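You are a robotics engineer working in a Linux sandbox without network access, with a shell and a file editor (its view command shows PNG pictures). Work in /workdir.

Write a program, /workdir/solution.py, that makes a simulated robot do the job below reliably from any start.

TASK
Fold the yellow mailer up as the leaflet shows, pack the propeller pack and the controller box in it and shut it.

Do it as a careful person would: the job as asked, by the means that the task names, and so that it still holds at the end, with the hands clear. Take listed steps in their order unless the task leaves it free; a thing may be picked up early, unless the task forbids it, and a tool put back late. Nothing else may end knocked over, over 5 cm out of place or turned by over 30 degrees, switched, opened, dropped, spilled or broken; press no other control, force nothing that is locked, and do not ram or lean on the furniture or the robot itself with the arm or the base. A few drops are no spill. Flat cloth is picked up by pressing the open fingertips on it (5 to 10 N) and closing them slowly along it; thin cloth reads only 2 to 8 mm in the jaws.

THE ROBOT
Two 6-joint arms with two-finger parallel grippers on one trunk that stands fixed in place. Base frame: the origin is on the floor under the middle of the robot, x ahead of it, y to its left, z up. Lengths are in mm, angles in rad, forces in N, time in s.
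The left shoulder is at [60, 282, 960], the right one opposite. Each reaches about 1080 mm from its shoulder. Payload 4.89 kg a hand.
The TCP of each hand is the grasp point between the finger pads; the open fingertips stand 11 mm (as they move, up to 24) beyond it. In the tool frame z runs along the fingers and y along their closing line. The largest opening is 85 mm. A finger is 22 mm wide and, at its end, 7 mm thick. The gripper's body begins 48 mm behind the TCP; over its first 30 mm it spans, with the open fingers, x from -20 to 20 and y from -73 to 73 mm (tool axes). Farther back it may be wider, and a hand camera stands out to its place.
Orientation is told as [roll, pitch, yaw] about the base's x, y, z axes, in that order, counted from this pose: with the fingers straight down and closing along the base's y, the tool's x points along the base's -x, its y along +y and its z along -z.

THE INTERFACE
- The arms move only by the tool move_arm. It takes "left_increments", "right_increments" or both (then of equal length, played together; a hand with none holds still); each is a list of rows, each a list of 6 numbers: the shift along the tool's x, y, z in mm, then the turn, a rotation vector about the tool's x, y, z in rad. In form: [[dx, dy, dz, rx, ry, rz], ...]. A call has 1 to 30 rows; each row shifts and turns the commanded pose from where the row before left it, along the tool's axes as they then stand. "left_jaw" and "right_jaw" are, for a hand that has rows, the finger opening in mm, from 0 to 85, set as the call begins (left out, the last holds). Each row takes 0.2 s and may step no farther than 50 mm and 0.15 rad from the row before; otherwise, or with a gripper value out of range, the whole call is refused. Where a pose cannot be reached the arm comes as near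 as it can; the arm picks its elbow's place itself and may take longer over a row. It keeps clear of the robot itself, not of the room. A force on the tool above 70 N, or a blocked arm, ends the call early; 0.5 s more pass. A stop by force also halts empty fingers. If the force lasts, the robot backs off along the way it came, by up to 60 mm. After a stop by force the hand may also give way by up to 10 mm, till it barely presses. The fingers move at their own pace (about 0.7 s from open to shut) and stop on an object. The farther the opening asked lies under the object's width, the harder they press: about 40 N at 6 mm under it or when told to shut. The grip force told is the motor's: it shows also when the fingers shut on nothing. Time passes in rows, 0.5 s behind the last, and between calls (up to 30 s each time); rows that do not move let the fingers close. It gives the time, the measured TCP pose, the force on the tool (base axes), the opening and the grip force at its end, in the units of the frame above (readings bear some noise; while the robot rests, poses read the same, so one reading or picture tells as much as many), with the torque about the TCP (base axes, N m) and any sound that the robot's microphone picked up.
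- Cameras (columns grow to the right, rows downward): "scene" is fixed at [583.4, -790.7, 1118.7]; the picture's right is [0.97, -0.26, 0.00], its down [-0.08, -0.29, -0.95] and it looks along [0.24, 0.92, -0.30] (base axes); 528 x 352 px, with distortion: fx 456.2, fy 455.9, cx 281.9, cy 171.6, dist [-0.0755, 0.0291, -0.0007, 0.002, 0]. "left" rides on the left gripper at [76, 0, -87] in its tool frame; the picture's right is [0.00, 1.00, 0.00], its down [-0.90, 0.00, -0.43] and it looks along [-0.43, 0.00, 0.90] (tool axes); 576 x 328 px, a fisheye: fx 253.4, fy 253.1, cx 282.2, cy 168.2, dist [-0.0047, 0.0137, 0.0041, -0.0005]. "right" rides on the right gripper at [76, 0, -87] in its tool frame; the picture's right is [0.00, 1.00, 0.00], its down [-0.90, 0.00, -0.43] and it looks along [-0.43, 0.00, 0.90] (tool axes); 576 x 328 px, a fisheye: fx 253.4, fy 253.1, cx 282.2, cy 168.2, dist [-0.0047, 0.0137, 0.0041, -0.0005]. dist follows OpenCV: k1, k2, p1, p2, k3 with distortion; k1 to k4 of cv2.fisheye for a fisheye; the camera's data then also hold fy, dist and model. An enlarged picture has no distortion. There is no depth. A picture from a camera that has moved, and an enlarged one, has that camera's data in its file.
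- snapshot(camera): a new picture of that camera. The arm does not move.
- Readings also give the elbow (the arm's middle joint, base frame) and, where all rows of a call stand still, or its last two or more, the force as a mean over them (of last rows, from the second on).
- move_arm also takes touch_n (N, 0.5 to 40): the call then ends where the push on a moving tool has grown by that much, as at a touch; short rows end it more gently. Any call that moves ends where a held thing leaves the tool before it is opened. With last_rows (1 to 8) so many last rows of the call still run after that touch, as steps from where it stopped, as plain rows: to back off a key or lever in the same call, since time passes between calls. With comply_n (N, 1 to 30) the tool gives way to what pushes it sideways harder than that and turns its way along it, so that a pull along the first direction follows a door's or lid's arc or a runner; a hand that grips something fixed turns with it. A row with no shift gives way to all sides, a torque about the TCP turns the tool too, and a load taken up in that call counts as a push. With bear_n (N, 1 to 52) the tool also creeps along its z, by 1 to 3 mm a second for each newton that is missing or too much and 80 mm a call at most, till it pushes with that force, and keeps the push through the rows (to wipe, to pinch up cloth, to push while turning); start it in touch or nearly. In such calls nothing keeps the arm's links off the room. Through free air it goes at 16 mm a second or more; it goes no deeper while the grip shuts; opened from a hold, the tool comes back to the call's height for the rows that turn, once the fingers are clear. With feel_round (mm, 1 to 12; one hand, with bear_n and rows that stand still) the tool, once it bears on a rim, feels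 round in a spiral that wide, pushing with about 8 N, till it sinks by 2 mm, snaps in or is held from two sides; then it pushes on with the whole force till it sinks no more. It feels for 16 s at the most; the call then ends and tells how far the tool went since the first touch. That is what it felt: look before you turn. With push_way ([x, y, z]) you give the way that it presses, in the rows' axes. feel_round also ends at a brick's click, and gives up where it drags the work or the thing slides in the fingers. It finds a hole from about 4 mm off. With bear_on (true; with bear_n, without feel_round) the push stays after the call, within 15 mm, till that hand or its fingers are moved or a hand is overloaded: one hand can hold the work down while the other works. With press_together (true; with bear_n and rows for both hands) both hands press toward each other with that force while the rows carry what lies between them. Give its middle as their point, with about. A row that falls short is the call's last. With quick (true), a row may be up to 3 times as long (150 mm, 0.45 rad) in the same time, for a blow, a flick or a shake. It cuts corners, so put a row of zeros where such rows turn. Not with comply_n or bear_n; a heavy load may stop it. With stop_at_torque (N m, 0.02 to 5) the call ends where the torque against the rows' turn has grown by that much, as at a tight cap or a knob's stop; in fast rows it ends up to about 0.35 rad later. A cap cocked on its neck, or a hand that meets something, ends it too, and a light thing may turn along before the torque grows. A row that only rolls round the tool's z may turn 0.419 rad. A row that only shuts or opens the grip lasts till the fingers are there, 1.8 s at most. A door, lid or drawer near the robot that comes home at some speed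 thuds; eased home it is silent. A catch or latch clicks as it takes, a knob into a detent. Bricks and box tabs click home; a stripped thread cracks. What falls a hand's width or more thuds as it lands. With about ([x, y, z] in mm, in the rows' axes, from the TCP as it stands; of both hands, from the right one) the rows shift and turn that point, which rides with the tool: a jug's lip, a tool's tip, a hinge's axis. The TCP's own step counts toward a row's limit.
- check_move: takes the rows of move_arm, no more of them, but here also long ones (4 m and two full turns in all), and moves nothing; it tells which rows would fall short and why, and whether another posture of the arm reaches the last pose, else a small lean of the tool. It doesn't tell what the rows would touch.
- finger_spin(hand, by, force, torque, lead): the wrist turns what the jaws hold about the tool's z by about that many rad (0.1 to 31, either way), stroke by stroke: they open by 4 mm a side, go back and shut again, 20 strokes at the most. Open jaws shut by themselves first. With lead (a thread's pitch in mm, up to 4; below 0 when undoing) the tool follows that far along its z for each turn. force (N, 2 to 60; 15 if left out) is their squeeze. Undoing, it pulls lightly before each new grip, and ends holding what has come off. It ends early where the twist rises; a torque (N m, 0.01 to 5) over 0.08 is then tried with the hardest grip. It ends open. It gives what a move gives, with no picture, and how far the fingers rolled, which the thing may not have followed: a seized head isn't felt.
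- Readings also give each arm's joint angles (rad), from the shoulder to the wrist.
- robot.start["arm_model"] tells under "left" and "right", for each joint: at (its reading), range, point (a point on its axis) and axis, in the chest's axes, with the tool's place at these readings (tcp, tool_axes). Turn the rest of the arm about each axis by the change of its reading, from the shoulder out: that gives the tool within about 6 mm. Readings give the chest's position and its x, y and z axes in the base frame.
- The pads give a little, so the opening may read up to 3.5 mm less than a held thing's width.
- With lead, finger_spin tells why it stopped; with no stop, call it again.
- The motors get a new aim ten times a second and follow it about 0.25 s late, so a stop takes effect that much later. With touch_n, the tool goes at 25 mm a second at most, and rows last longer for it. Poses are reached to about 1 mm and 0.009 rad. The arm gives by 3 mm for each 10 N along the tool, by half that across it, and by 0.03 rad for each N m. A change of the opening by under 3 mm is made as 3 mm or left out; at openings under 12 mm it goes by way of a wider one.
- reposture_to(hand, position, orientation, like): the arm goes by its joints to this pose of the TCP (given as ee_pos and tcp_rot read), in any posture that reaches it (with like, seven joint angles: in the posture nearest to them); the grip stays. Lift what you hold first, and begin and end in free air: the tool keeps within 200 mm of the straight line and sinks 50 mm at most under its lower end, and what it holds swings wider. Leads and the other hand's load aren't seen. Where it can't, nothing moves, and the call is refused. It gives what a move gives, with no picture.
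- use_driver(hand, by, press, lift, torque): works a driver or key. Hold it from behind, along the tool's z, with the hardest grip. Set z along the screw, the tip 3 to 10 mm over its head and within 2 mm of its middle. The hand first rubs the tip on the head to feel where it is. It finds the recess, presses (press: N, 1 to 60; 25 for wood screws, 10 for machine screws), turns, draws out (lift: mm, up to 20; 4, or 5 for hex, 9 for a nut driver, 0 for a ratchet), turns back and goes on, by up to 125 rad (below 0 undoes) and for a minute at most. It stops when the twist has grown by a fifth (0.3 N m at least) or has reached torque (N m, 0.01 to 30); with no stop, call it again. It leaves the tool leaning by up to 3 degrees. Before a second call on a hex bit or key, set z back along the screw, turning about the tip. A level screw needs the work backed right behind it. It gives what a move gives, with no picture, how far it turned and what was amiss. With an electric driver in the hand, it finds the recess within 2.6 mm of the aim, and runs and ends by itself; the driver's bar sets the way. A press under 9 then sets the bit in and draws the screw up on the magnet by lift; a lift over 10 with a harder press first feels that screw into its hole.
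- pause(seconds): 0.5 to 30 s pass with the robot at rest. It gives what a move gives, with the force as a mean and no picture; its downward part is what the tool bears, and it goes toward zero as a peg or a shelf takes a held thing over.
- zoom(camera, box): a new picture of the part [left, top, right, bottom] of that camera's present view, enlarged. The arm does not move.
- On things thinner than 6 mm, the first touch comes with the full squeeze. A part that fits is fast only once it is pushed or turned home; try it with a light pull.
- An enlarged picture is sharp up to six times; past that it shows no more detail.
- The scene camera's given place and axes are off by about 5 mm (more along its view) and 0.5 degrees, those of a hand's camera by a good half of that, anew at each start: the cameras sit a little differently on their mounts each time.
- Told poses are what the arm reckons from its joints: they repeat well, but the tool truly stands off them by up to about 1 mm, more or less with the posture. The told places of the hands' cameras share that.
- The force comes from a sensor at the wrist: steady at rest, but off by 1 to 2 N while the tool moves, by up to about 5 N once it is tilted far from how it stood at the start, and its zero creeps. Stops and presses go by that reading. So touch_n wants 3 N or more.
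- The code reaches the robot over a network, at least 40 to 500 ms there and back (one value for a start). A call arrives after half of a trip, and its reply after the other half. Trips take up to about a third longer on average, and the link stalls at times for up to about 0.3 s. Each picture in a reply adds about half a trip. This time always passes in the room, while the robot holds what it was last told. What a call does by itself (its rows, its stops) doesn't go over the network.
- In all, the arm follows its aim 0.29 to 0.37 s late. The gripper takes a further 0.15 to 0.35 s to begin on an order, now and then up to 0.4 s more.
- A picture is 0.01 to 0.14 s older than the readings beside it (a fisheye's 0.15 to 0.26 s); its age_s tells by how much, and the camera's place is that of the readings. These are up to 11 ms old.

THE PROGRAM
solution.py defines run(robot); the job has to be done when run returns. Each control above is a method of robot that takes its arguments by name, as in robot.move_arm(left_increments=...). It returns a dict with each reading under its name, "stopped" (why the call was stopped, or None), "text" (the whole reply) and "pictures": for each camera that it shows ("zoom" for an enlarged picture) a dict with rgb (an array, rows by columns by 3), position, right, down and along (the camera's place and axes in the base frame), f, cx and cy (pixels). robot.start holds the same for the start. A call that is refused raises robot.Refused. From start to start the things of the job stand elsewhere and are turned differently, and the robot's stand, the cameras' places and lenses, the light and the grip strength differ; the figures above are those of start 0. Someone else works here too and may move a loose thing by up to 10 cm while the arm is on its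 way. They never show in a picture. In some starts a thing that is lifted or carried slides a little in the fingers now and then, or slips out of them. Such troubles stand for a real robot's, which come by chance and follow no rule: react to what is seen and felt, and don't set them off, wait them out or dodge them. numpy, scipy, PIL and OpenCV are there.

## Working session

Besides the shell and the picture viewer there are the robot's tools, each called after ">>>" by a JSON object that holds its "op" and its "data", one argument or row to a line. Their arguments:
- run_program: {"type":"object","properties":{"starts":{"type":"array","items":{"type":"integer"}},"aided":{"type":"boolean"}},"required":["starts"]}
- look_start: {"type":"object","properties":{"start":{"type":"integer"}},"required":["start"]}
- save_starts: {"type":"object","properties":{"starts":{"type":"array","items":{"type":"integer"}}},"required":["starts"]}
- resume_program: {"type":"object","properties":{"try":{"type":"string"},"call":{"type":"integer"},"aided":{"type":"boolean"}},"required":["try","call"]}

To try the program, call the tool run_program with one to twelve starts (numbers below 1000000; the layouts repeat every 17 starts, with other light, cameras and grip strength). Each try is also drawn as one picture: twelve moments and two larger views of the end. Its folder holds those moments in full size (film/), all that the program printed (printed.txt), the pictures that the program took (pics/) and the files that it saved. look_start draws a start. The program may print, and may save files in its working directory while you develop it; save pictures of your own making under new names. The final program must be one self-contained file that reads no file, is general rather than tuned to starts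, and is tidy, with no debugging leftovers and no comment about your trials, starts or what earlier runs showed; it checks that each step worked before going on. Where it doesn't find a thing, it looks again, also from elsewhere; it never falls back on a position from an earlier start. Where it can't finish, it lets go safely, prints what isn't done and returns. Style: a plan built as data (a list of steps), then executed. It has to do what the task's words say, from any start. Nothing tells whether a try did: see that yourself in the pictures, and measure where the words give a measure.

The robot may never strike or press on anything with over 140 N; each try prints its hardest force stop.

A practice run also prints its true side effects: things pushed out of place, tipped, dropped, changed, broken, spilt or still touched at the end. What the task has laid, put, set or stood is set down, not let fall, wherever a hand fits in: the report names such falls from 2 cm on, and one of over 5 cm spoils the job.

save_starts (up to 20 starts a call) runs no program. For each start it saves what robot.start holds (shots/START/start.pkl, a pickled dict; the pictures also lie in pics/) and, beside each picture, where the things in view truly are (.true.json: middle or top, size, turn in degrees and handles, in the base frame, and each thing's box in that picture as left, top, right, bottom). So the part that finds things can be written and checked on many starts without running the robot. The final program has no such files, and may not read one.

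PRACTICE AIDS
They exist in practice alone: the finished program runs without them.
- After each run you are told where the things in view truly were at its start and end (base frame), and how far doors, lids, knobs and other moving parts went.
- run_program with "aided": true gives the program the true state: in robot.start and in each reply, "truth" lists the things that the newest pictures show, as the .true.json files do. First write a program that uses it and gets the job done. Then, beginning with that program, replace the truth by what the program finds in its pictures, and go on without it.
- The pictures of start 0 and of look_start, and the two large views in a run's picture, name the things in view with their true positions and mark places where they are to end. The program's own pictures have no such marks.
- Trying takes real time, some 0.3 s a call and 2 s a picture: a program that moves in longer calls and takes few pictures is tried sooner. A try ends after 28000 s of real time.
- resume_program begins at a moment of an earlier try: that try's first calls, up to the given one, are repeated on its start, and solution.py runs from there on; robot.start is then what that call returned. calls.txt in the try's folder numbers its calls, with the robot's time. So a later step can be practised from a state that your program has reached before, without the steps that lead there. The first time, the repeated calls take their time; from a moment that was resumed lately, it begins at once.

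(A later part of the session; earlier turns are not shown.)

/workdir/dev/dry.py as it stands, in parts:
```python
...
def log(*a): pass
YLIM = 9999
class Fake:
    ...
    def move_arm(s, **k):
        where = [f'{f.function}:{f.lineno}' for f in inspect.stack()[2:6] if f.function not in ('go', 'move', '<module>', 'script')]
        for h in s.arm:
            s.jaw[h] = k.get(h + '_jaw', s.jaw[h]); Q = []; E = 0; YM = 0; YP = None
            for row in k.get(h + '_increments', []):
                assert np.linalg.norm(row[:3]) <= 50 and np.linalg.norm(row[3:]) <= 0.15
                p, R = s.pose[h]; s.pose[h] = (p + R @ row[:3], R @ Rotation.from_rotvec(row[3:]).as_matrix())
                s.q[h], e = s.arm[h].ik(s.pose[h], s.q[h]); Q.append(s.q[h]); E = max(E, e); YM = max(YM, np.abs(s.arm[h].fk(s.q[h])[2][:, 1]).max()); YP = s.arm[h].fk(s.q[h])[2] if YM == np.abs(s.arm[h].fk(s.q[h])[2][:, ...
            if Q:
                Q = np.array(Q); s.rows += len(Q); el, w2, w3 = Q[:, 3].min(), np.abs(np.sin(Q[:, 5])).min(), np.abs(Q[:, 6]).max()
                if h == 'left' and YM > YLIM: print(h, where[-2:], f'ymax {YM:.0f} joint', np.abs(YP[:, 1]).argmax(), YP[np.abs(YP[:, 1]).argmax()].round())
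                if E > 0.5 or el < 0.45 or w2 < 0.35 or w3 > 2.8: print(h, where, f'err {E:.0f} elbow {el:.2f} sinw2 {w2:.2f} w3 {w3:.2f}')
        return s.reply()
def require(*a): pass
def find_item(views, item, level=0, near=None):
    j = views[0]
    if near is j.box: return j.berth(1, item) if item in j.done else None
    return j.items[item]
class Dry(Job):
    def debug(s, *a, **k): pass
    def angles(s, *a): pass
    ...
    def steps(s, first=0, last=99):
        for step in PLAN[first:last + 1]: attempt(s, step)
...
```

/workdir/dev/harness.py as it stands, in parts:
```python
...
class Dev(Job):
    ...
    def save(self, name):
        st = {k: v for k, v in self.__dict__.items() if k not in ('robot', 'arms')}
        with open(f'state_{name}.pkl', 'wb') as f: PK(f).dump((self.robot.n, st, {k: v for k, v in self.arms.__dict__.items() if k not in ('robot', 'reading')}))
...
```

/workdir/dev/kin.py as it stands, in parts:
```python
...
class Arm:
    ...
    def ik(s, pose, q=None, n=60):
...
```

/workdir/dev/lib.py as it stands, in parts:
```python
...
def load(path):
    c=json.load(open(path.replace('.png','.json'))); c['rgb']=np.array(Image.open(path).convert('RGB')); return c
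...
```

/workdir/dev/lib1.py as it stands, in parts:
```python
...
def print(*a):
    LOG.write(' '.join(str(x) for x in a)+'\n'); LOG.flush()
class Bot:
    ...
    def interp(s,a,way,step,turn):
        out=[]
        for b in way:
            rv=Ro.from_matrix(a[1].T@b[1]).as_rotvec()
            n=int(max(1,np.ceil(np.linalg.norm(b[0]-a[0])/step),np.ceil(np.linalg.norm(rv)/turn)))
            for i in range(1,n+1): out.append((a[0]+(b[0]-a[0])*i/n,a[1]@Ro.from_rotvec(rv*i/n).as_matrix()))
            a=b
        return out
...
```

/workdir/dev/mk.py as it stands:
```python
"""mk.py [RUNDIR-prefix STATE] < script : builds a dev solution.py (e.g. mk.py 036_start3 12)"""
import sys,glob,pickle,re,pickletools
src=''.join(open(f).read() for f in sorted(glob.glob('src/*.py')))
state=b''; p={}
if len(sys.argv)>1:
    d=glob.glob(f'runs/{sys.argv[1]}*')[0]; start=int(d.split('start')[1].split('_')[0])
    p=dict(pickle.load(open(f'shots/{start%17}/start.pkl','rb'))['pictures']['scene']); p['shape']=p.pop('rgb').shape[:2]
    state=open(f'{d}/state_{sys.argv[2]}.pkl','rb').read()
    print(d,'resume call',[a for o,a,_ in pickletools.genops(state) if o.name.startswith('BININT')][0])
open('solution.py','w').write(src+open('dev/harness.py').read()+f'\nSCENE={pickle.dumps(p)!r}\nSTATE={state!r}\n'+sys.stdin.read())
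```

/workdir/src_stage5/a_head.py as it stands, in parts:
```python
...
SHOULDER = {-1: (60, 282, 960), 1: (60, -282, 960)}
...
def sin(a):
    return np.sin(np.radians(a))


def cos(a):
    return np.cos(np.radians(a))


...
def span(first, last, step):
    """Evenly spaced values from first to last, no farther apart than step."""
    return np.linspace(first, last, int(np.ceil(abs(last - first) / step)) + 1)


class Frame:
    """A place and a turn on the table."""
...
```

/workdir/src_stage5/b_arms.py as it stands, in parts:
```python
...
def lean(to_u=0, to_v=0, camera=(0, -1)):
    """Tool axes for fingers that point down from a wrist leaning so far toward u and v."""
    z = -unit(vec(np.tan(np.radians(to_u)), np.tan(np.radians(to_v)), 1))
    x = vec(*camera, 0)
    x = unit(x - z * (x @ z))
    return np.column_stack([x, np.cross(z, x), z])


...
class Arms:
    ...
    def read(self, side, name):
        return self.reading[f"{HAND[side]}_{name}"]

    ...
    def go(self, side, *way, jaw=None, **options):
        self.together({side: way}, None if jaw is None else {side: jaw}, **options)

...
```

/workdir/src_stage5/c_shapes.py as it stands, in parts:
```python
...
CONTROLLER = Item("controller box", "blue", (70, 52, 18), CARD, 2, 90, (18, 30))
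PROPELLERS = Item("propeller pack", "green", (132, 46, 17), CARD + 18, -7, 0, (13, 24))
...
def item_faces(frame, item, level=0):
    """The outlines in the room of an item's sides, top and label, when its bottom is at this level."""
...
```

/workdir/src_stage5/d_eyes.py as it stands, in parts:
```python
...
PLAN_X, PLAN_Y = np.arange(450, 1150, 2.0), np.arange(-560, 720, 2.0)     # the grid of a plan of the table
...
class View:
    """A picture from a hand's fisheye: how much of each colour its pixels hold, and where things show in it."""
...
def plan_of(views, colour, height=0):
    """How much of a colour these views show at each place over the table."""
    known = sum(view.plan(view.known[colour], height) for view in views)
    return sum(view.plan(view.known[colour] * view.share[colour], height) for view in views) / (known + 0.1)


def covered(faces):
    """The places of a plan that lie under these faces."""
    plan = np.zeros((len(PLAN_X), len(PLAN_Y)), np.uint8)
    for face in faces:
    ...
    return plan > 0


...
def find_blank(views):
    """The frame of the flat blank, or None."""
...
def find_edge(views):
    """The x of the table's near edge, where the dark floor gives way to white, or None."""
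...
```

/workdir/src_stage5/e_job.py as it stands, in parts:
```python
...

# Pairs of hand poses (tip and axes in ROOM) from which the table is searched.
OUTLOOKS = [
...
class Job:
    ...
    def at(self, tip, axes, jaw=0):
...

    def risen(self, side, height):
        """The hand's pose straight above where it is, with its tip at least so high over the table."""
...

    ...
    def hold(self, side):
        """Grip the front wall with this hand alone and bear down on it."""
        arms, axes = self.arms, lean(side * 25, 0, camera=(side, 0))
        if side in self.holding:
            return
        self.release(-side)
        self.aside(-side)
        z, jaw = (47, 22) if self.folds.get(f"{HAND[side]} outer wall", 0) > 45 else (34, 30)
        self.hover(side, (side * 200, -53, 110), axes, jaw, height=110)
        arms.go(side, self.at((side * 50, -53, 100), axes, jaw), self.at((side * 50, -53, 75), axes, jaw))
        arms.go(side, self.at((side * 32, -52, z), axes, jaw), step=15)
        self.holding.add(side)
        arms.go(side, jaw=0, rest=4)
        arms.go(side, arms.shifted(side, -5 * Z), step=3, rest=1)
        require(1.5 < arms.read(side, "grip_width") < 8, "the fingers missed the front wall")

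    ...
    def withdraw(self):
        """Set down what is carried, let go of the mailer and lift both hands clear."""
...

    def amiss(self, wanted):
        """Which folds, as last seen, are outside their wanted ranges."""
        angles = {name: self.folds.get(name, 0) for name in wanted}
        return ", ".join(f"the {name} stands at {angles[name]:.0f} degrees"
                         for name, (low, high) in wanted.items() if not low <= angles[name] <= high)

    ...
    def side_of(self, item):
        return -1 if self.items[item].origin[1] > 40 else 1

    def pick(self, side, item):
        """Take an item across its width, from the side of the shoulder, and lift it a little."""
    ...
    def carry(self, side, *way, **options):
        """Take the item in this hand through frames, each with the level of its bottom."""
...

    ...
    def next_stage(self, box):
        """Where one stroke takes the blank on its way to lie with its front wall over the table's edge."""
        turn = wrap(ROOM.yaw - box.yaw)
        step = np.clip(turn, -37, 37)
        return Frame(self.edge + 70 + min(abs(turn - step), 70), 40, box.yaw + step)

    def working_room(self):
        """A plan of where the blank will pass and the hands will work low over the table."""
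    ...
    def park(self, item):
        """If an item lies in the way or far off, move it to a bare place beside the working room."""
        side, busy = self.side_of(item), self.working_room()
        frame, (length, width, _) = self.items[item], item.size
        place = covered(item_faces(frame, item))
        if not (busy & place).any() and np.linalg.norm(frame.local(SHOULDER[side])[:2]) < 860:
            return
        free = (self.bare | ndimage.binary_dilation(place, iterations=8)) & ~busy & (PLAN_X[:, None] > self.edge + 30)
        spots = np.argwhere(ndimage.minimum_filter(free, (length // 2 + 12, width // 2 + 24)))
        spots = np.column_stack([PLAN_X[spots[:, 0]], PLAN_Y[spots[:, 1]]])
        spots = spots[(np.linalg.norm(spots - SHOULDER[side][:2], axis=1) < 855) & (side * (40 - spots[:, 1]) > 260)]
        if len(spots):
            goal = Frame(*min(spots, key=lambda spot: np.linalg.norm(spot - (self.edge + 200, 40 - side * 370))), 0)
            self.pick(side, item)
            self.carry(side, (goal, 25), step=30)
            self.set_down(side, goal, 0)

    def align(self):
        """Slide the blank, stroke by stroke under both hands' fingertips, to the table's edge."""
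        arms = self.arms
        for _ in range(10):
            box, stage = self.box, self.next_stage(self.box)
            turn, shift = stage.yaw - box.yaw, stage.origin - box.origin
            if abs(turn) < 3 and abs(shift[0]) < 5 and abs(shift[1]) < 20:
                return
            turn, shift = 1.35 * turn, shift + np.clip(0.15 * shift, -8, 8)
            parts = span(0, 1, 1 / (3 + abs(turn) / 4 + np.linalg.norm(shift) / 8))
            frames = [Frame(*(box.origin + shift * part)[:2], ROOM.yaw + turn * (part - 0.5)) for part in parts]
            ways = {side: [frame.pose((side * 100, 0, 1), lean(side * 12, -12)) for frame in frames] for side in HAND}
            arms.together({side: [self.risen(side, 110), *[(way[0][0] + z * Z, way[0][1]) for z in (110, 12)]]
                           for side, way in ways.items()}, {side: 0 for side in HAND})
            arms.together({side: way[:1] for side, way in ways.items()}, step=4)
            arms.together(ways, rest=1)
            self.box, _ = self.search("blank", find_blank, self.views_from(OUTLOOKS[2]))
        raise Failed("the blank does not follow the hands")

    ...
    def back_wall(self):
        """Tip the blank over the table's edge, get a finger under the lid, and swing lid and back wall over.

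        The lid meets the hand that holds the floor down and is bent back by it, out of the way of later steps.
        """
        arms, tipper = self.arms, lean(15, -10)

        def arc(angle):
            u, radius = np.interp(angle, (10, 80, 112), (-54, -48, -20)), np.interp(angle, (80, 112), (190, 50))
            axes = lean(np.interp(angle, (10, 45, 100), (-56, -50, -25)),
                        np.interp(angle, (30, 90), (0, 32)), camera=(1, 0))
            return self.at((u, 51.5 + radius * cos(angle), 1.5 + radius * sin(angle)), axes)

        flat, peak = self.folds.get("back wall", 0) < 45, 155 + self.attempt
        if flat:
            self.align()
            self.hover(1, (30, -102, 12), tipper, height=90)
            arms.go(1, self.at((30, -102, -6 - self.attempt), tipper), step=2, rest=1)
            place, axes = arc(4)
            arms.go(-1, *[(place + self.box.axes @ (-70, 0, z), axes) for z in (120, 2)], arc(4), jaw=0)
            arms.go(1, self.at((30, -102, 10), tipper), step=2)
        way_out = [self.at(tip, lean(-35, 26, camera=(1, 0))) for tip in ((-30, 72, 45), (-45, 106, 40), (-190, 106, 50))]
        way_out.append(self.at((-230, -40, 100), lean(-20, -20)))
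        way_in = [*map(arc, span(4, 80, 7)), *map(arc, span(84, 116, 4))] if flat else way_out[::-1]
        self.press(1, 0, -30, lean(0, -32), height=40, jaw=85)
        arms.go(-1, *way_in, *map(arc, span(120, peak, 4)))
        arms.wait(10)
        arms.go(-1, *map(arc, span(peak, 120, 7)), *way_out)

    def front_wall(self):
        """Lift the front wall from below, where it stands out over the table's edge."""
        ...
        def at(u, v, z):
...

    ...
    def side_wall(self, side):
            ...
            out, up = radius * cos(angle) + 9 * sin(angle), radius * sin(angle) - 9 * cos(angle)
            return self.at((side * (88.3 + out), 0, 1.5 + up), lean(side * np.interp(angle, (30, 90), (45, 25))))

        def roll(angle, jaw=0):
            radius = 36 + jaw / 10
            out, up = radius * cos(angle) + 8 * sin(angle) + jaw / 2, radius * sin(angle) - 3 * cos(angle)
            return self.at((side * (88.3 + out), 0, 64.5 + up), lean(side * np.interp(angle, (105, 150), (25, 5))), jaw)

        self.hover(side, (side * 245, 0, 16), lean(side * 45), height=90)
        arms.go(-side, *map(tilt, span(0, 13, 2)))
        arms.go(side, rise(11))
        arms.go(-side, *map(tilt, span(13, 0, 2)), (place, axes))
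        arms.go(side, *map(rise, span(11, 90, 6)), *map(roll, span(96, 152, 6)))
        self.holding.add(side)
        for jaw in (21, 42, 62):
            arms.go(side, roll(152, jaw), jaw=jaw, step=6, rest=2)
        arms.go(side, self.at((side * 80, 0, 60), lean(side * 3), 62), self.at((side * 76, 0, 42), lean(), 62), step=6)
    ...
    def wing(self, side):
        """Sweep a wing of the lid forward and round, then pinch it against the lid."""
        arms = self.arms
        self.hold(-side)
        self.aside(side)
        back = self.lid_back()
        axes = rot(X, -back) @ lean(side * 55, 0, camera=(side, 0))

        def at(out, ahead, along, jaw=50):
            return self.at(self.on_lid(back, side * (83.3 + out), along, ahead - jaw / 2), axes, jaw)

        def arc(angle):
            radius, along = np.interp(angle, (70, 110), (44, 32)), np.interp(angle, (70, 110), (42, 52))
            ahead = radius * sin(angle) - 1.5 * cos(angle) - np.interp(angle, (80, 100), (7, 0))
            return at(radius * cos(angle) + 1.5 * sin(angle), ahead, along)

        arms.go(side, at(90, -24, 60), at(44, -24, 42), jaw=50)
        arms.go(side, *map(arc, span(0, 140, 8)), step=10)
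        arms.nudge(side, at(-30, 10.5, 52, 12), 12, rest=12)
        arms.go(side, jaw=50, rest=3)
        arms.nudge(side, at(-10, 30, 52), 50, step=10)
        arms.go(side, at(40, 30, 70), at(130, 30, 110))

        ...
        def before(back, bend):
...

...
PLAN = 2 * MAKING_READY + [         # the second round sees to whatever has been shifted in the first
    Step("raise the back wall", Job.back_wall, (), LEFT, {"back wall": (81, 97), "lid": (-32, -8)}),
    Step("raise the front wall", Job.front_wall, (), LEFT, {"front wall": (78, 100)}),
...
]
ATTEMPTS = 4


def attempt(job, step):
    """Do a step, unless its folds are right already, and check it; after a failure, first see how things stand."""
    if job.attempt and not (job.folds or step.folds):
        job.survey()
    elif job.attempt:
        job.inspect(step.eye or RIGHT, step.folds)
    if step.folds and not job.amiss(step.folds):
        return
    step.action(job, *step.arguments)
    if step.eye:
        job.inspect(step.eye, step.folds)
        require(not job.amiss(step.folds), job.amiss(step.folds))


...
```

```bash
cd /workdir && python3 - <<'E'
import json,glob
for s in range(17):
    seen={}
    for f in glob.glob(f'shots/{s}/pics/*.true.json'):
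        d=json.load(open(f))
        d=d if isinstance(d,list) else d.get('things',d)
        for t in d:
            if 'mailer ' in t['name']: continue
            seen[t['name']]=t
    print(s,'; '.join(f"{n[:22]} {[round(x) for x in (t.get('centre') or t.get('top') or t.get('middle'))]} {[round(x) for x in t.get('size',[])] if n not in ('yellow mailer','propeller pack','controller box') else round(t.get('yaw',0))}" for n,t in seen.items()))
E
cat dev/maps.py | head -30
```

```text
0 yellow mailer [730, -10, 752] -122; propeller pack [948, 307, 758] 28; controller box [778, -283, 759] 90
1 yellow mailer [807, 186, 752] -152; propeller pack [815, 440, 758] 110; controller box [677, -147, 759] -51; red plug [651, -403, 757] [13, 13, 48]
2 yellow mailer [797, -49, 752] -2; propeller pack [732, 334, 758] -6; controller box [862, -325, 759] -41; red plug [651, -452, 757] [13, 13, 48]; yellow plug [715, -460, 756] [13, 13, 53]
3 yellow mailer [789, 75, 752] -107; propeller pack [1000, 315, 758] 56; controller box [814, -266, 759] -113; red plug [701, -403, 757] [13, 13, 48]
4 yellow mailer [805, -47, 752] 29; propeller pack [788, 425, 758] 176; controller box [818, -273, 759] -76; red plug [651, -453, 757] [13, 13, 48]
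5 yellow mailer [747, -32, 751] -101; propeller pack [825, 320, 758] 44; controller box [760, -348, 759] -101; red plug [651, -503, 757] [13, 13, 48]
6 yellow mailer [828, 77, 752] 33; propeller pack [877, 488, 758] -85; controller box [870, -183, 759] 52
7 yellow mailer [768, 114, 752] -76; propeller pack [759, 360, 760] -38; controller box [951, -176, 759] -127; red plug [651, -453, 757] [13, 13, 48]; yellow plug [714, -460, 756] [13, 13, 53]
8 yellow mailer [721, 57, 751] -77; propeller pack [772, 348, 758] -11; controller box [910, -124, 759] -168; red plug [651, -403, 757] [13, 13, 48]; yellow plug [714, -410, 756] [13, 13, 53]
9 yellow mailer [738, -72, 752] -106; propeller pack [775, 363, 758] 57; controller box [945, -361, 759] -73; red plug [651, -503, 757] [13, 13, 48]
10 yellow mailer [784, 176, 752] 28; propeller pack [828, 486, 758] 144; controller box [808, -61, 759] -132; red plug [651, -353, 757] [13, 13, 48]; yellow plug [714, -360, 756] [13, 13, 53]
11 yellow mailer [746, 37, 751] -102; propeller pack [776, 390, 758] 93; controller box [761, -263, 759] -169
12 yellow mailer [800, 27, 752] 33; propeller pack [970, 287, 758] -109; controller box [910, -300, 759] -51; red plug [701, -503, 757] [13, 13, 48]
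13 yellow mailer [755, 24, 752] -87; propeller pack [701, 290, 758] -156; controller box [881, -240, 759] 103
14 yellow mailer [767, -112, 752] -44; propeller pack [804, 217, 758] 44; controller box [769, -357, 759] -15; red plug [651, -503, 757] [13, 13, 48]; yellow plug [714, -510, 756] [13, 13, 53]
15 yellow mailer [746, -50, 751] -58; propeller pack [743, 241, 758] 136; controller box [863, -329, 759] -129; red plug [652, -552, 757] [13, 13, 48]; yellow plug [715, -560, 756] [13, 13, 53]
16 yellow mailer [751, 65, 752] -72; propeller pack [899, 332, 758] -142; controller box [888, -271, 759] -124; red plug [651, -453, 757] [13, 13, 48]
import sys; sys.path.insert(0,'dev')
from vis import *
tiles=[]
for i in range(17):
    s=0.3
    ys=np.arange(750,-750,-1/s); xs=np.arange(1350,450,-1/s)
    Yg,Xg=np.meshgrid(ys,xs); P=np.stack([Xg,Yg,np.full_like(Xg,751)],-1)
    out=np.zeros(Xg.shape+(3,),np.uint8); best=np.full(Xg.shape,-1e9)
    for cam in ['scene','left','right']:
        c=load(f'shots/{i}/pics/000_{cam}.png'); q=proj(c,P).astype(np.float32)
        im=cv2.remap(c['rgb'],q[...,0],q[...,1],cv2.INTER_LINEAR)
        d=P-np.array(c['position']); 
        ok=(q[...,0]>2)&(q[...,0]<c['rgb'].shape[1]-2)&(q[...,1]>2)&(q[...,1]<c['rgb'].shape[0]-2)&(d@np.array(c['along'])>0)
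        sc=np.where(ok,-np.linalg.norm(d,axis=-1)-(im.max(-1)<60)*2000,-1e9)
        if cam!='scene': sc=np.where(q[...,1]>205,sc-2000,sc)
        m=sc>best; out[m]=im[m]; best[m]=sc[m]
    for x in (600,800,1000,1200):
        for y in range(-600,601,200): cv2.circle(out,(int((750-y)*s),int((1350-x)*s)),2 if y else 3,(255,0,0),-1)
    cv2.putText(out,str(i),(5,20),0,0.7,(255,0,255),2)
    tiles.append(out)
tiles+= [tiles[0]*0]*3
Image.fromarray(np.vstack([np.hstack(tiles[r*4:r*4+4]) for r in range(5)])).save('/tmp/m.png')
```

```bash
cd /workdir && python3 dev/maps.py && python3 -c "
from PIL import Image; im=Image.open('/tmp/m.png'); print(im.size)"
```

```text
(1800, 1350)
```

View /tmp/m.png

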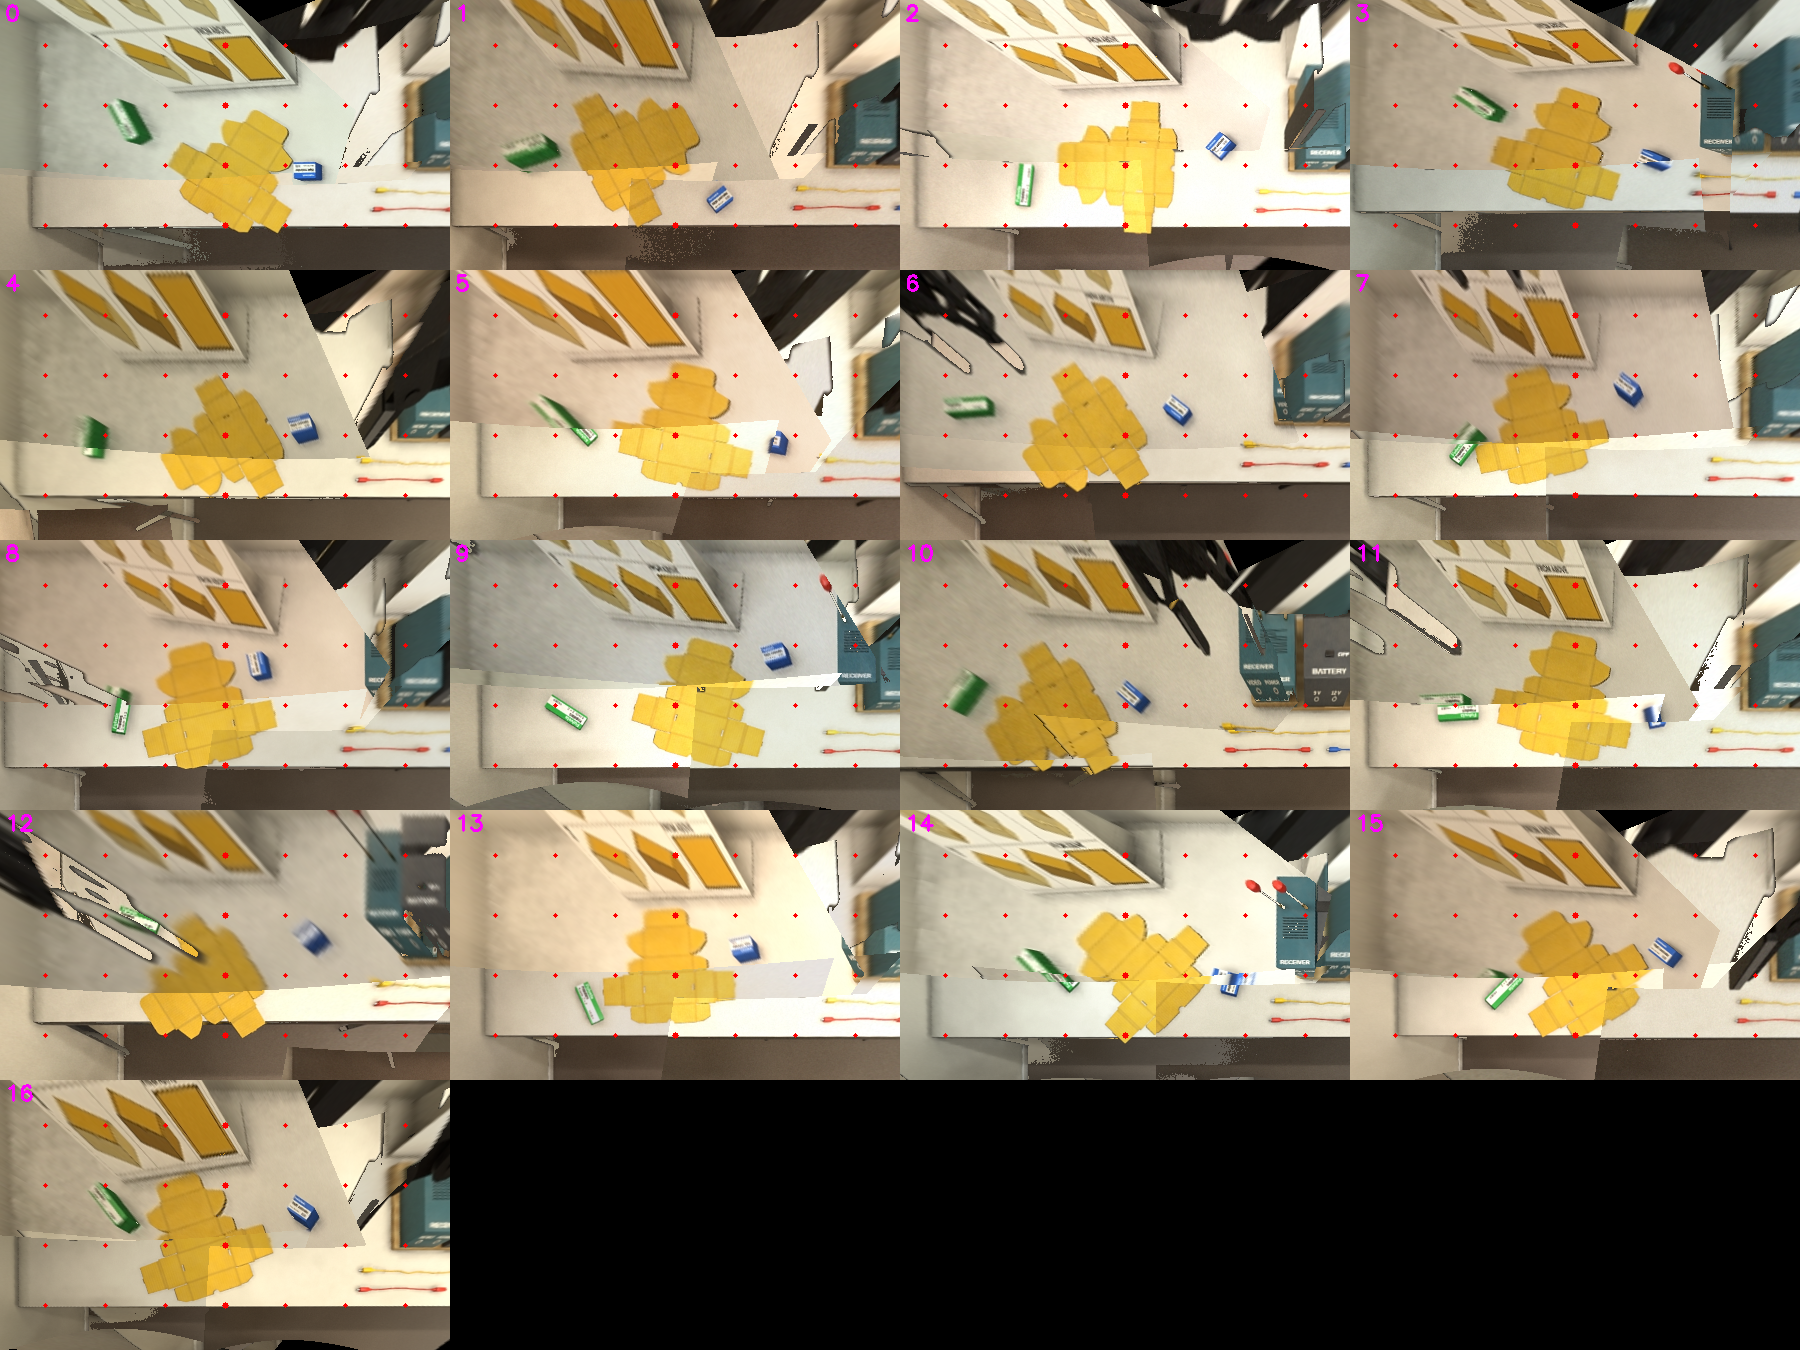

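```bash
cd /workdir && ls runs/054_start32 runs/054_start32/pics | head -30; grep -n "blocked" runs/054_start32/calls.txt | head; tail -5 runs/054_start32/calls.txt | cut -c1-400
```

```text
runs/054_start32:
calls.txt
film
film.png
pics
printed.txt
solution.py

runs/054_start32/pics:
000_left.json
000_left.png
000_right.json
000_right.png
000_scene.json
000_scene.png
002_left.json
002_left.png
003_right.json
003_right.png
006_left.json
006_left.png
007_right.json
007_right.png
010_left.json
010_left.png
011_right.json
011_right.png
015_left.json
015_left.png
035_left.json
210 576.7 s move_arm
211 578.1 s move_arm
212 579.4 s move_arm
213 580.6 s move_arm
214 585.1 s move_arm
```

```bash
cd /workdir && cat dev/lib.py; ls -d runs/04[459]_* runs/054_*; ls runs/049_start10/pics | head -20
```

```text
import glob, json, pickle, time, sys
exec(''.join(open(f).read() for f in sorted(glob.glob('/workdir/src/*.py'))))
from PIL import Image
np.set_printoptions(precision=1, suppress=True, linewidth=200)
def load(path):
    c=json.load(open(path.replace('.png','.json'))); c['rgb']=np.array(Image.open(path).convert('RGB')); return c
def truth(s):
    T={}
    for f in glob.glob(f'/workdir/shots/{s}/pics/*.true.json'):
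        d=json.load(open(f))
        for t in (d if isinstance(d,list) else d['things']): T[t['name']]=t
    return T
def overlay(v,faces,scale=2):
    im=cv2.resize(v.picture['rgb'],None,fx=scale,fy=scale,interpolation=cv2.INTER_CUBIC)
    m=cv2.resize(v.draw(faces),None,fx=scale,fy=scale)>0.5
    im[m&~ndimage.binary_erosion(m)]=(255,0,255); return im
runs/044_start0
runs/044_start1
runs/044_start12
runs/044_start3
runs/044_start6
runs/044_start8
runs/045_start0
runs/045_start12
runs/045_start2
runs/045_start4
runs/045_start6
runs/045_start8
runs/049_start10
runs/049_start11
runs/049_start13
runs/049_start14
runs/049_start5
runs/049_start9
runs/054_start19
runs/054_start20
runs/054_start24
runs/054_start30
runs/054_start32
runs/054_start33
000_left.json
000_left.png
000_right.json
000_right.png
000_scene.json
000_scene.png
002_left.json
002_left.png
003_right.json
003_right.png
006_left.json
006_left.png
007_right.json
007_right.png
009_left.json
009_left.png
010_right.json
010_right.png
014_right.json
014_right.png
```

```bash
cd /workdir && python3 - <<'E'
import re
p='src/e_job.py'; s=open(p).read()
s=s.replace('''# Pairs of hand poses''','''MIDDLE = -5.0       # the y at which the mailer is folded: there both wrists have room at its sides
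# Pairs of hand poses''')
s=s.replace("return -1 if self.items[item].origin[1] > 40 else 1","return -1 if self.items[item].origin[1] > MIDDLE + 40 else 1")
s=s.replace("min(abs(turn - step), 70), 40, box.yaw + step)","min(abs(turn - step), 70), MIDDLE, box.yaw + step)")
old=s[s.index("        free = (self.bare |"):s.index("            self.pick(side, item)\n            self.carry(side, (goal, 25), step=30)")]
new='''        bare = self.bare | ndimage.binary_dilation(place, iterations=8)
        free = ndimage.minimum_filter(bare, (1, 24)) & ~busy & (PLAN_X[:, None] > self.edge + 30)
        spots = np.argwhere(ndimage.minimum_filter(free, (length // 2 + 12, width // 2 + 24)))
        spots = np.column_stack([PLAN_X[spots[:, 0]], PLAN_Y[spots[:, 1]]])
        spots = spots[(np.linalg.norm(spots - SHOULDER[side][:2], axis=1) < 855) & (side * (MIDDLE - spots[:, 1]) > 260)]
        if len(spots):
            goal = Frame(*min(spots, key=lambda spot: np.linalg.norm(spot - (self.edge + 200, MIDDLE - side * 370))), 0)
'''
s=s.replace(old,new)
open(p,'w').write(s)
E
cat > dev/parksim.py <<'E'
import sys; sys.path.insert(0,'dev')
from lib import *
runs={}
for d in sorted(glob.glob('runs/04[459]_*')+glob.glob('runs/054_*')+glob.glob('runs/036_*')): runs[int(d.split('start')[1])%17]=d
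class R: start={f'{h}_{n}':v for h in('left','right') for n,v in(('tcp_rot',[0,0,0]),('ee_pos',[0,0,0]),('grip_width',0))}
tiles=[]
for l in sorted(runs):
    d=runs[l]; j=Job(R); fs=sorted(f for f in glob.glob(d+'/pics/*.png') if not f.split('/')[-1].startswith('000'))[:6]
    views=[View(load(f),j.mounts[-1 if 'left' in f else 1]) for f in fs]
    j.box=find_blank(views); j.bare=plan_of(views,'white')>0.5; j.edge=find_edge(views)
    for it in (CONTROLLER,PROPELLERS): j.items[it]=find_item(views,it)
    im=np.dstack([j.bare*200]*3).astype(np.uint8); busy=j.working_room(); im[busy&~ndimage.binary_erosion(busy,iterations=2)]=(255,0,0)
    out=[]
    for it in (CONTROLLER,PROPELLERS):
        j.pick=j.carry=lambda *a,**k:None
        def sd(side,goal,level): j.items[it]=goal; out.append((it.colour,goal.origin[:2]))
        j.set_down=sd; before=j.items[it]; j.park(it)
        im[covered(item_faces(j.items[it],it))]=(0,0,255) if it.colour=='blue' else (0,200,0)
        if j.items[it] is before: out.append((it.colour,'stays',before.origin[:2],'BUSY' if (busy&covered(item_faces(before,it))).any() else ''))
    print(l,round(j.edge),out)
    t=cv2.resize(im[::-1,::-1],None,fx=0.6,fy=0.6); cv2.putText(t,str(l),(5,20),0,0.7,(255,0,255),2); tiles.append(t)
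while len(tiles)%4: tiles.append(tiles[0]*0)
Image.fromarray(np.vstack([np.hstack(tiles[r:r+4]) for r in range(0,len(tiles),4)])).save('/tmp/m.png')
E
python3 dev/parksim.py
```

```text
0 598 [('blue', array([ 798., -376.])), ('green', array([798., 364.]))]
1 600 [('blue', array([ 800., -376.])), ('green', 'stays', array([816.8, 442.6]), '')]
2 597 [('blue', 'stays', array([ 861.1, -325.9]), ''), ('green', 'stays', array([728.2, 334.6]), '')]
3 648 [('blue', array([ 848., -376.])), ('green', array([848., 366.]))]
4 598 [('blue', array([ 798., -376.])), ('green', 'stays', array([788.8, 420.6]), '')]
5 597 [('blue', 'stays', array([ 760.2, -348.8]), ''), ('green', array([788., 364.]))]
6 645 [('blue', array([ 846., -376.])), ('green', 'stays', array([874.2, 488.1]), '')]
7 595 [('blue', array([ 794., -376.])), ('green', array([806., 404.]))]
8 597 [('blue', array([ 798., -376.])), ('green', 'stays', array([770. , 346.4]), '')]
9 593 [('blue', array([ 794., -376.])), ('green', 'stays', array([769.9, 362.7]), '')]
10 594 [('blue', array([ 794., -376.])), ('green', 'stays', array([824.3, 483.9]), '')]
11 597 [('blue', array([ 796., -376.])), ('green', 'stays', array([773. , 389.7]), '')]
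12 647 [('blue', 'stays', array([ 907.8, -301.2]), ''), ('green', array([846., 364.]))]
13 598 [('blue', 'stays', array([ 879.3, -240.9]), ''), ('green', array([798., 364.]))]
14 594 [('blue', 'stays', array([ 766.9, -357.5]), ''), ('green', array([794., 364.]))]
15 597 [('blue', 'stays', array([ 862.4, -330. ]), ''), ('green', array([796., 364.]))]
16 598 [('blue', 'stays', array([ 888.7, -273.7]), ''), ('green', 'stays', array([898.9, 329.8]), '')]
```

View /tmp/m.png

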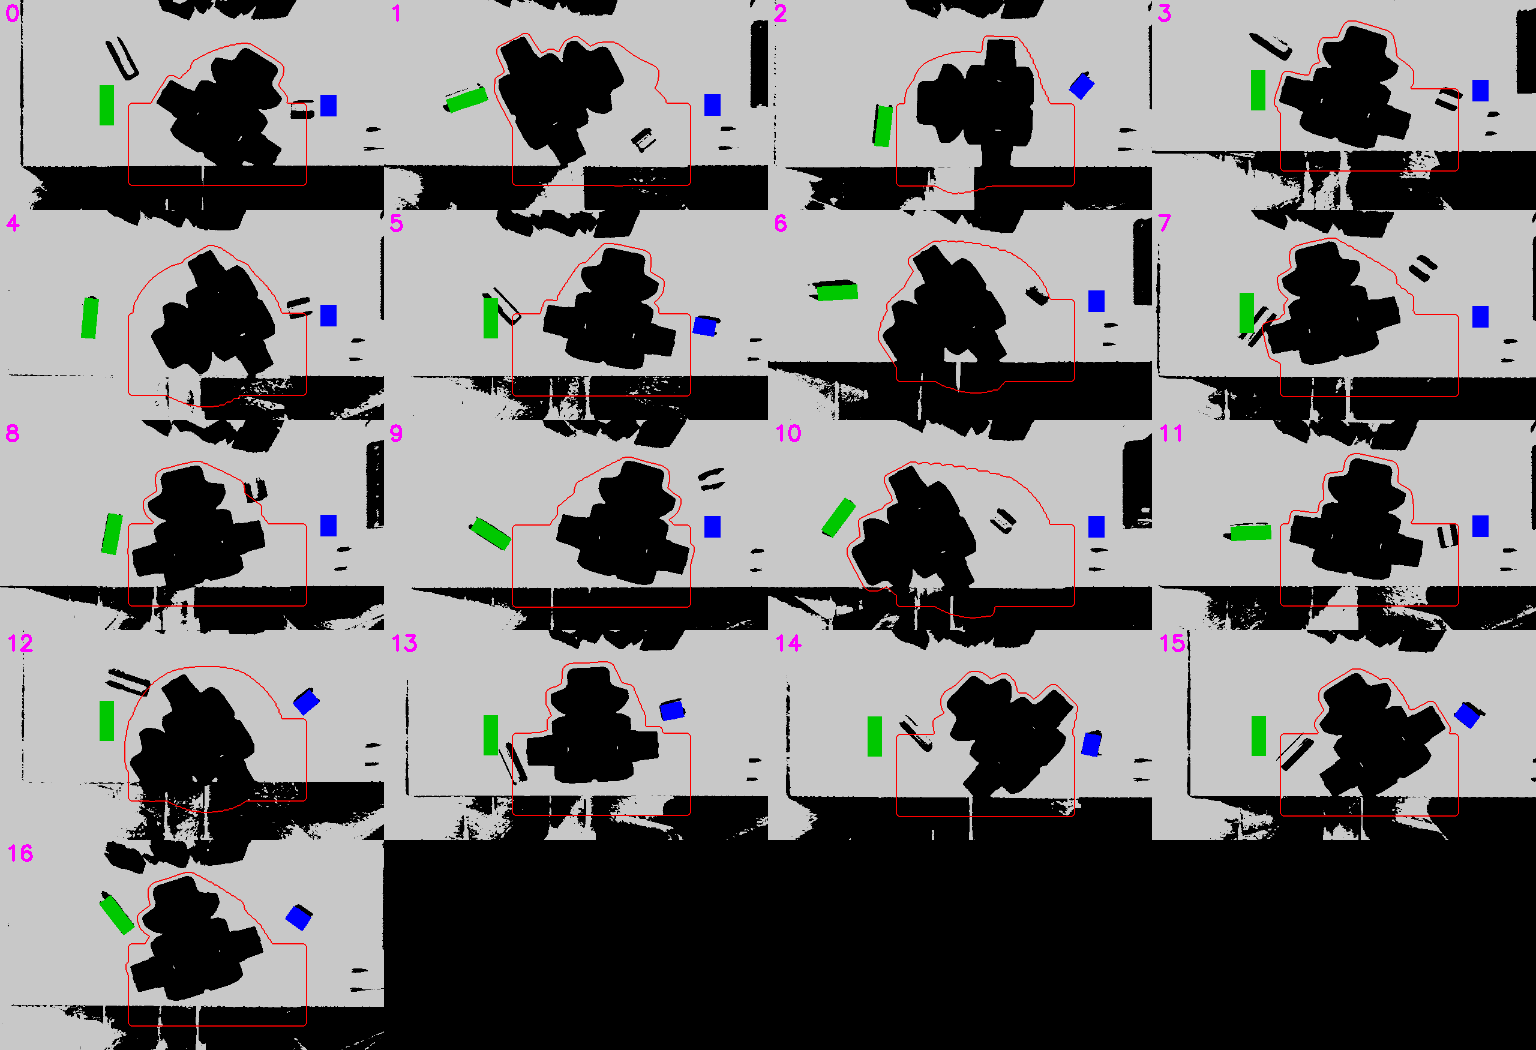

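```bash
cd /workdir && python3 - <<'E'
p='src/e_job.py'; s=open(p).read()
def rep(a,b):
    global s
    assert s.count(a)==1,(a,s.count(a)); s=s.replace(a,b)
rep("abs(shift[0]) < 5 and abs(shift[1]) < 20","abs(shift[0]) < 5 and abs(shift[1]) < 12")
rep("""        arms.go(-1, *map(arc, span(peak, 120, 7)), *way_out)
""","""        arms.go(-1, *map(arc, span(peak, 120, 7)), *way_out)
        arms.go(1, self.risen(1, 25), step=10)
""")
rep("(side * 245, 0, 16)","(side * 242, 0, 16)")
rep("at(40, 30, 70), at(130, 30, 110))","at(40, 30, 70), at(100, 30, 110))")
rep('''    def amiss(self, wanted):
        """Which folds, as last seen, are outside their wanted ranges."""''','''    def amiss(self, wanted, slack=0):
        """Which folds, as last seen, are outside their wanted ranges by more than the slack."""''')
rep("if not low <= angles[name] <= high)","if not low - slack <= angles[name] <= high + slack)")
rep('{"back wall": (81, 97), "lid": (-32, -8)}','{"back wall": (85, 97), "lid": (-32, -8)}')
rep('''        require(not job.amiss(step.folds), job.amiss(step.folds))
''','''        trouble = job.amiss(step.folds, SLACK * job.attempt)
        require(not trouble, trouble)
''')
rep("ATTEMPTS = 4\n","ATTEMPTS = 4\nSLACK = 2           # a crease that has been worked again may stay so much more outside its range each time\n")
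open(p,'w').write(s)
E
python3 dev/dry.py 600,-5 650,-5 <<'E'
YLIM=495
def script(j): j.items[PROPELLERS]=Frame(j.edge+200,364,0); j.items[CONTROLLER]=Frame(j.edge+200,-376,0); j.steps(8,23); j.withdraw()
E
```

```text
edge 600.0 y -5.0
left ['hover:519', 'side_wall:843'] ymax 526 joint 4 [ 546.  526. 1050.]
left ['side_wall:845', 'attempt:1081'] ymax 510 joint 4 [549. 510. 972.]
left ['wing:985', 'attempt:1081'] ymax 498 joint 4 [ 733.  498. 1045.]
left ['wing:990', 'attempt:1081'] ymax 506 joint 4 [ 697.  506. 1111.]
left ['hover:519', 'inspect:45'] ymax 506 joint 4 [ 697.  506. 1141.]
 rows 1775
edge 650.0 y -5.0
left ['together:174', 'back_wall:763', 'attempt:1081'] err 0 elbow 0.34 sinw2 0.56 w3 1.60
left ['together:174', 'back_wall:769', 'attempt:1081'] err 0 elbow 0.30 sinw2 0.56 w3 1.77
left ['together:174', 'back_wall:771', 'attempt:1081'] err 0 elbow 0.44 sinw2 0.81 w3 1.77
left ['hover:519', 'side_wall:843'] ymax 529 joint 4 [ 598.  529. 1049.]
left ['side_wall:845', 'attempt:1081'] ymax 512 joint 4 [600. 512. 971.]
left ['side_wall:847', 'attempt:1081'] ymax 496 joint 4 [603. 496. 967.]
left ['wing:985', 'attempt:1081'] ymax 499 joint 4 [ 784.  499. 1044.]
left ['wing:990', 'attempt:1081'] ymax 507 joint 4 [ 748.  507. 1110.]
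left ['hover:519', 'inspect:45'] ymax 507 joint 4 [ 748.  507. 1140.]
 rows 1775
```

```bash
cd /workdir && sed -i 's/el < 0.45/el < ELIM/; s/^YLIM = 9999/YLIM = 9999; ELIM = 0.45/' dev/dry.py && python3 dev/dry.py 650,40 650,-5 655,-17 <<'E'
ELIM=0.6
def script(j): globals()['MIDDLE']=j.box.origin[1]; j.steps(8,8); print(j.robot.arm['left'].range[3])
E
sed -n 283,290p src/e_job.py
```

```text
edge 650.0 y 40.0
left ['together:174', 'back_wall:763', 'attempt:1081'] err 0 elbow 0.43 sinw2 0.56 w3 1.51
left ['together:174', 'back_wall:769', 'attempt:1081'] err 0 elbow 0.42 sinw2 0.56 w3 1.72
left ['together:174', 'back_wall:771', 'attempt:1081'] err 0 elbow 0.54 sinw2 0.83 w3 1.72
[0.03 2.86]
 rows 140
edge 650.0 y -5.0
left ['together:174', 'back_wall:763', 'attempt:1081'] err 0 elbow 0.34 sinw2 0.56 w3 1.60
left ['together:174', 'back_wall:769', 'attempt:1081'] err 0 elbow 0.30 sinw2 0.56 w3 1.77
left ['together:174', 'back_wall:771', 'attempt:1081'] err 0 elbow 0.44 sinw2 0.81 w3 1.77
[0.03 2.86]
 rows 139
edge 655.0 y -17.0
left ['together:174', 'back_wall:763', 'attempt:1081'] err 0 elbow 0.21 sinw2 0.56 w3 1.63
left ['together:174', 'back_wall:769', 'attempt:1081'] err 0 elbow 0.13 sinw2 0.56 w3 1.78
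left ['together:174', 'back_wall:771', 'attempt:1081'] err 0 elbow 0.34 sinw2 0.81 w3 1.78
[0.03 2.86]
 rows 139
            arms.go(-1, *[(place + self.box.axes @ (-70, 0, z), axes) for z in (120, 2)], arc(4), jaw=0)
            arms.go(1, self.at((30, -102, 10), tipper), step=2)
        way_out = [self.at(tip, lean(-35, 26, camera=(1, 0))) for tip in ((-30, 72, 45), (-45, 106, 40), (-190, 106, 50))]
        way_out.append(self.at((-230, -40, 100), lean(-20, -20)))
        way_in = [*map(arc, span(4, 80, 7)), *map(arc, span(84, 116, 4))] if flat else way_out[::-1]
        self.press(1, 0, -30, lean(0, -32), height=40, jaw=85)
        arms.go(-1, *way_in, *map(arc, span(120, peak, 4)))
        arms.wait(10)
```

```bash
cd /workdir && python3 dev/dry.py 655,-17 650,40 <<'E'
def script(j):
    a=j.robot.arm['left']
    for name,(xs,ys) in {'now':((30,90),(0,32)),'b':((30,90),(-5,32)),'c':((30,90),(-8,32)),'d':((35,95),(-5,32))}.items():
        q=a.q0; out=[]
        for angle in (4,15,30,45,60,70,80,90,100,112,130,155):
            u, radius = np.interp(angle, (10, 80, 112), (-54, -48, -20)), np.interp(angle, (80, 112), (190, 50))
            axes = lean(np.interp(angle, (10, 45, 100), (-56, -50, -25)), np.interp(angle, xs, ys), camera=(1, 0))
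            q,e=a.ik(j.at((u, 51.5 + radius * cos(angle), 1.5 + radius * sin(angle)), axes),q,200); out.append(q[3])
        print(name,np.array(out))
E
```

```text
edge 655.0 y -17.0
now [0.21 0.34 0.52 0.51 0.41 0.3  0.13 0.21 0.41 0.47 0.6  0.71]
b [0.4  0.48 0.64 0.62 0.51 0.4  0.23 0.21 0.41 0.47 0.6  0.71]
c [0.47 0.55 0.7  0.67 0.57 0.45 0.28 0.21 0.41 0.47 0.6  0.71]
d [0.4  0.48 0.64 0.69 0.62 0.54 0.44 0.43 0.41 0.47 0.6  0.71]
 rows 0
edge 650.0 y 40.0
now [0.43 0.5  0.64 0.62 0.55 0.49 0.42 0.48 0.61 0.66 0.76 0.85]
b [0.55 0.62 0.75 0.72 0.64 0.56 0.46 0.48 0.61 0.66 0.76 0.85]
c [0.61 0.68 0.8  0.77 0.68 0.59 0.49 0.48 0.61 0.66 0.76 0.85]
d [0.55 0.62 0.75 0.79 0.73 0.67 0.59 0.61 0.61 0.66 0.76 0.85]
 rows 0
```

```bash
cd /workdir && python3 - <<'E'
p='src/e_job.py'; s=open(p).read()
def rep(a,b):
    global s
    assert s.count(a)==1,(a,s.count(a)); s=s.replace(a,b)
rep("np.interp(angle, (30, 90), (0, 32)), camera=(1, 0))","np.interp(angle, (35, 95), (-5, 32)), camera=(1, 0))")
rep("MIDDLE = -5.0 ","MIDDLE = -10.0")
open(p,'w').write(s)
E
python3 dev/dry.py 600,0 652,-20 <<'E'
YLIM=515; ELIM=0.42
def script(j): j.items[PROPELLERS]=Frame(j.edge+200,360,0); j.items[CONTROLLER]=Frame(j.edge+200,-380,0); j.steps(8,23); j.withdraw()
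E
python3 dev/mk.py <<'E'
def script(j): j.steps(0,23,4); j.withdraw(); j.debug()
E
```

```text
edge 600.0 y 0.0
left ['hover:519', 'side_wall:843'] ymax 531 joint 4 [ 546.  531. 1051.]
 rows 1774
edge 652.0 y -20.0
left ['together:174', 'back_wall:769', 'attempt:1081'] err 0 elbow 0.39 sinw2 0.56 w3 1.79
left ['together:174', 'back_wall:771', 'attempt:1081'] err 0 elbow 0.37 sinw2 0.81 w3 1.79
left ['hover:519', 'side_wall:843'] ymax 516 joint 4 [ 602.  516. 1047.]
right ['together:174', 'shut:1025', 'attempt:1081'] err 0 elbow 2.02 sinw2 0.99 w3 2.80
right ['together:174', 'hover:519', 'inspect:45'] err 0 elbow 1.29 sinw2 0.95 w3 2.80
 rows 1773
```

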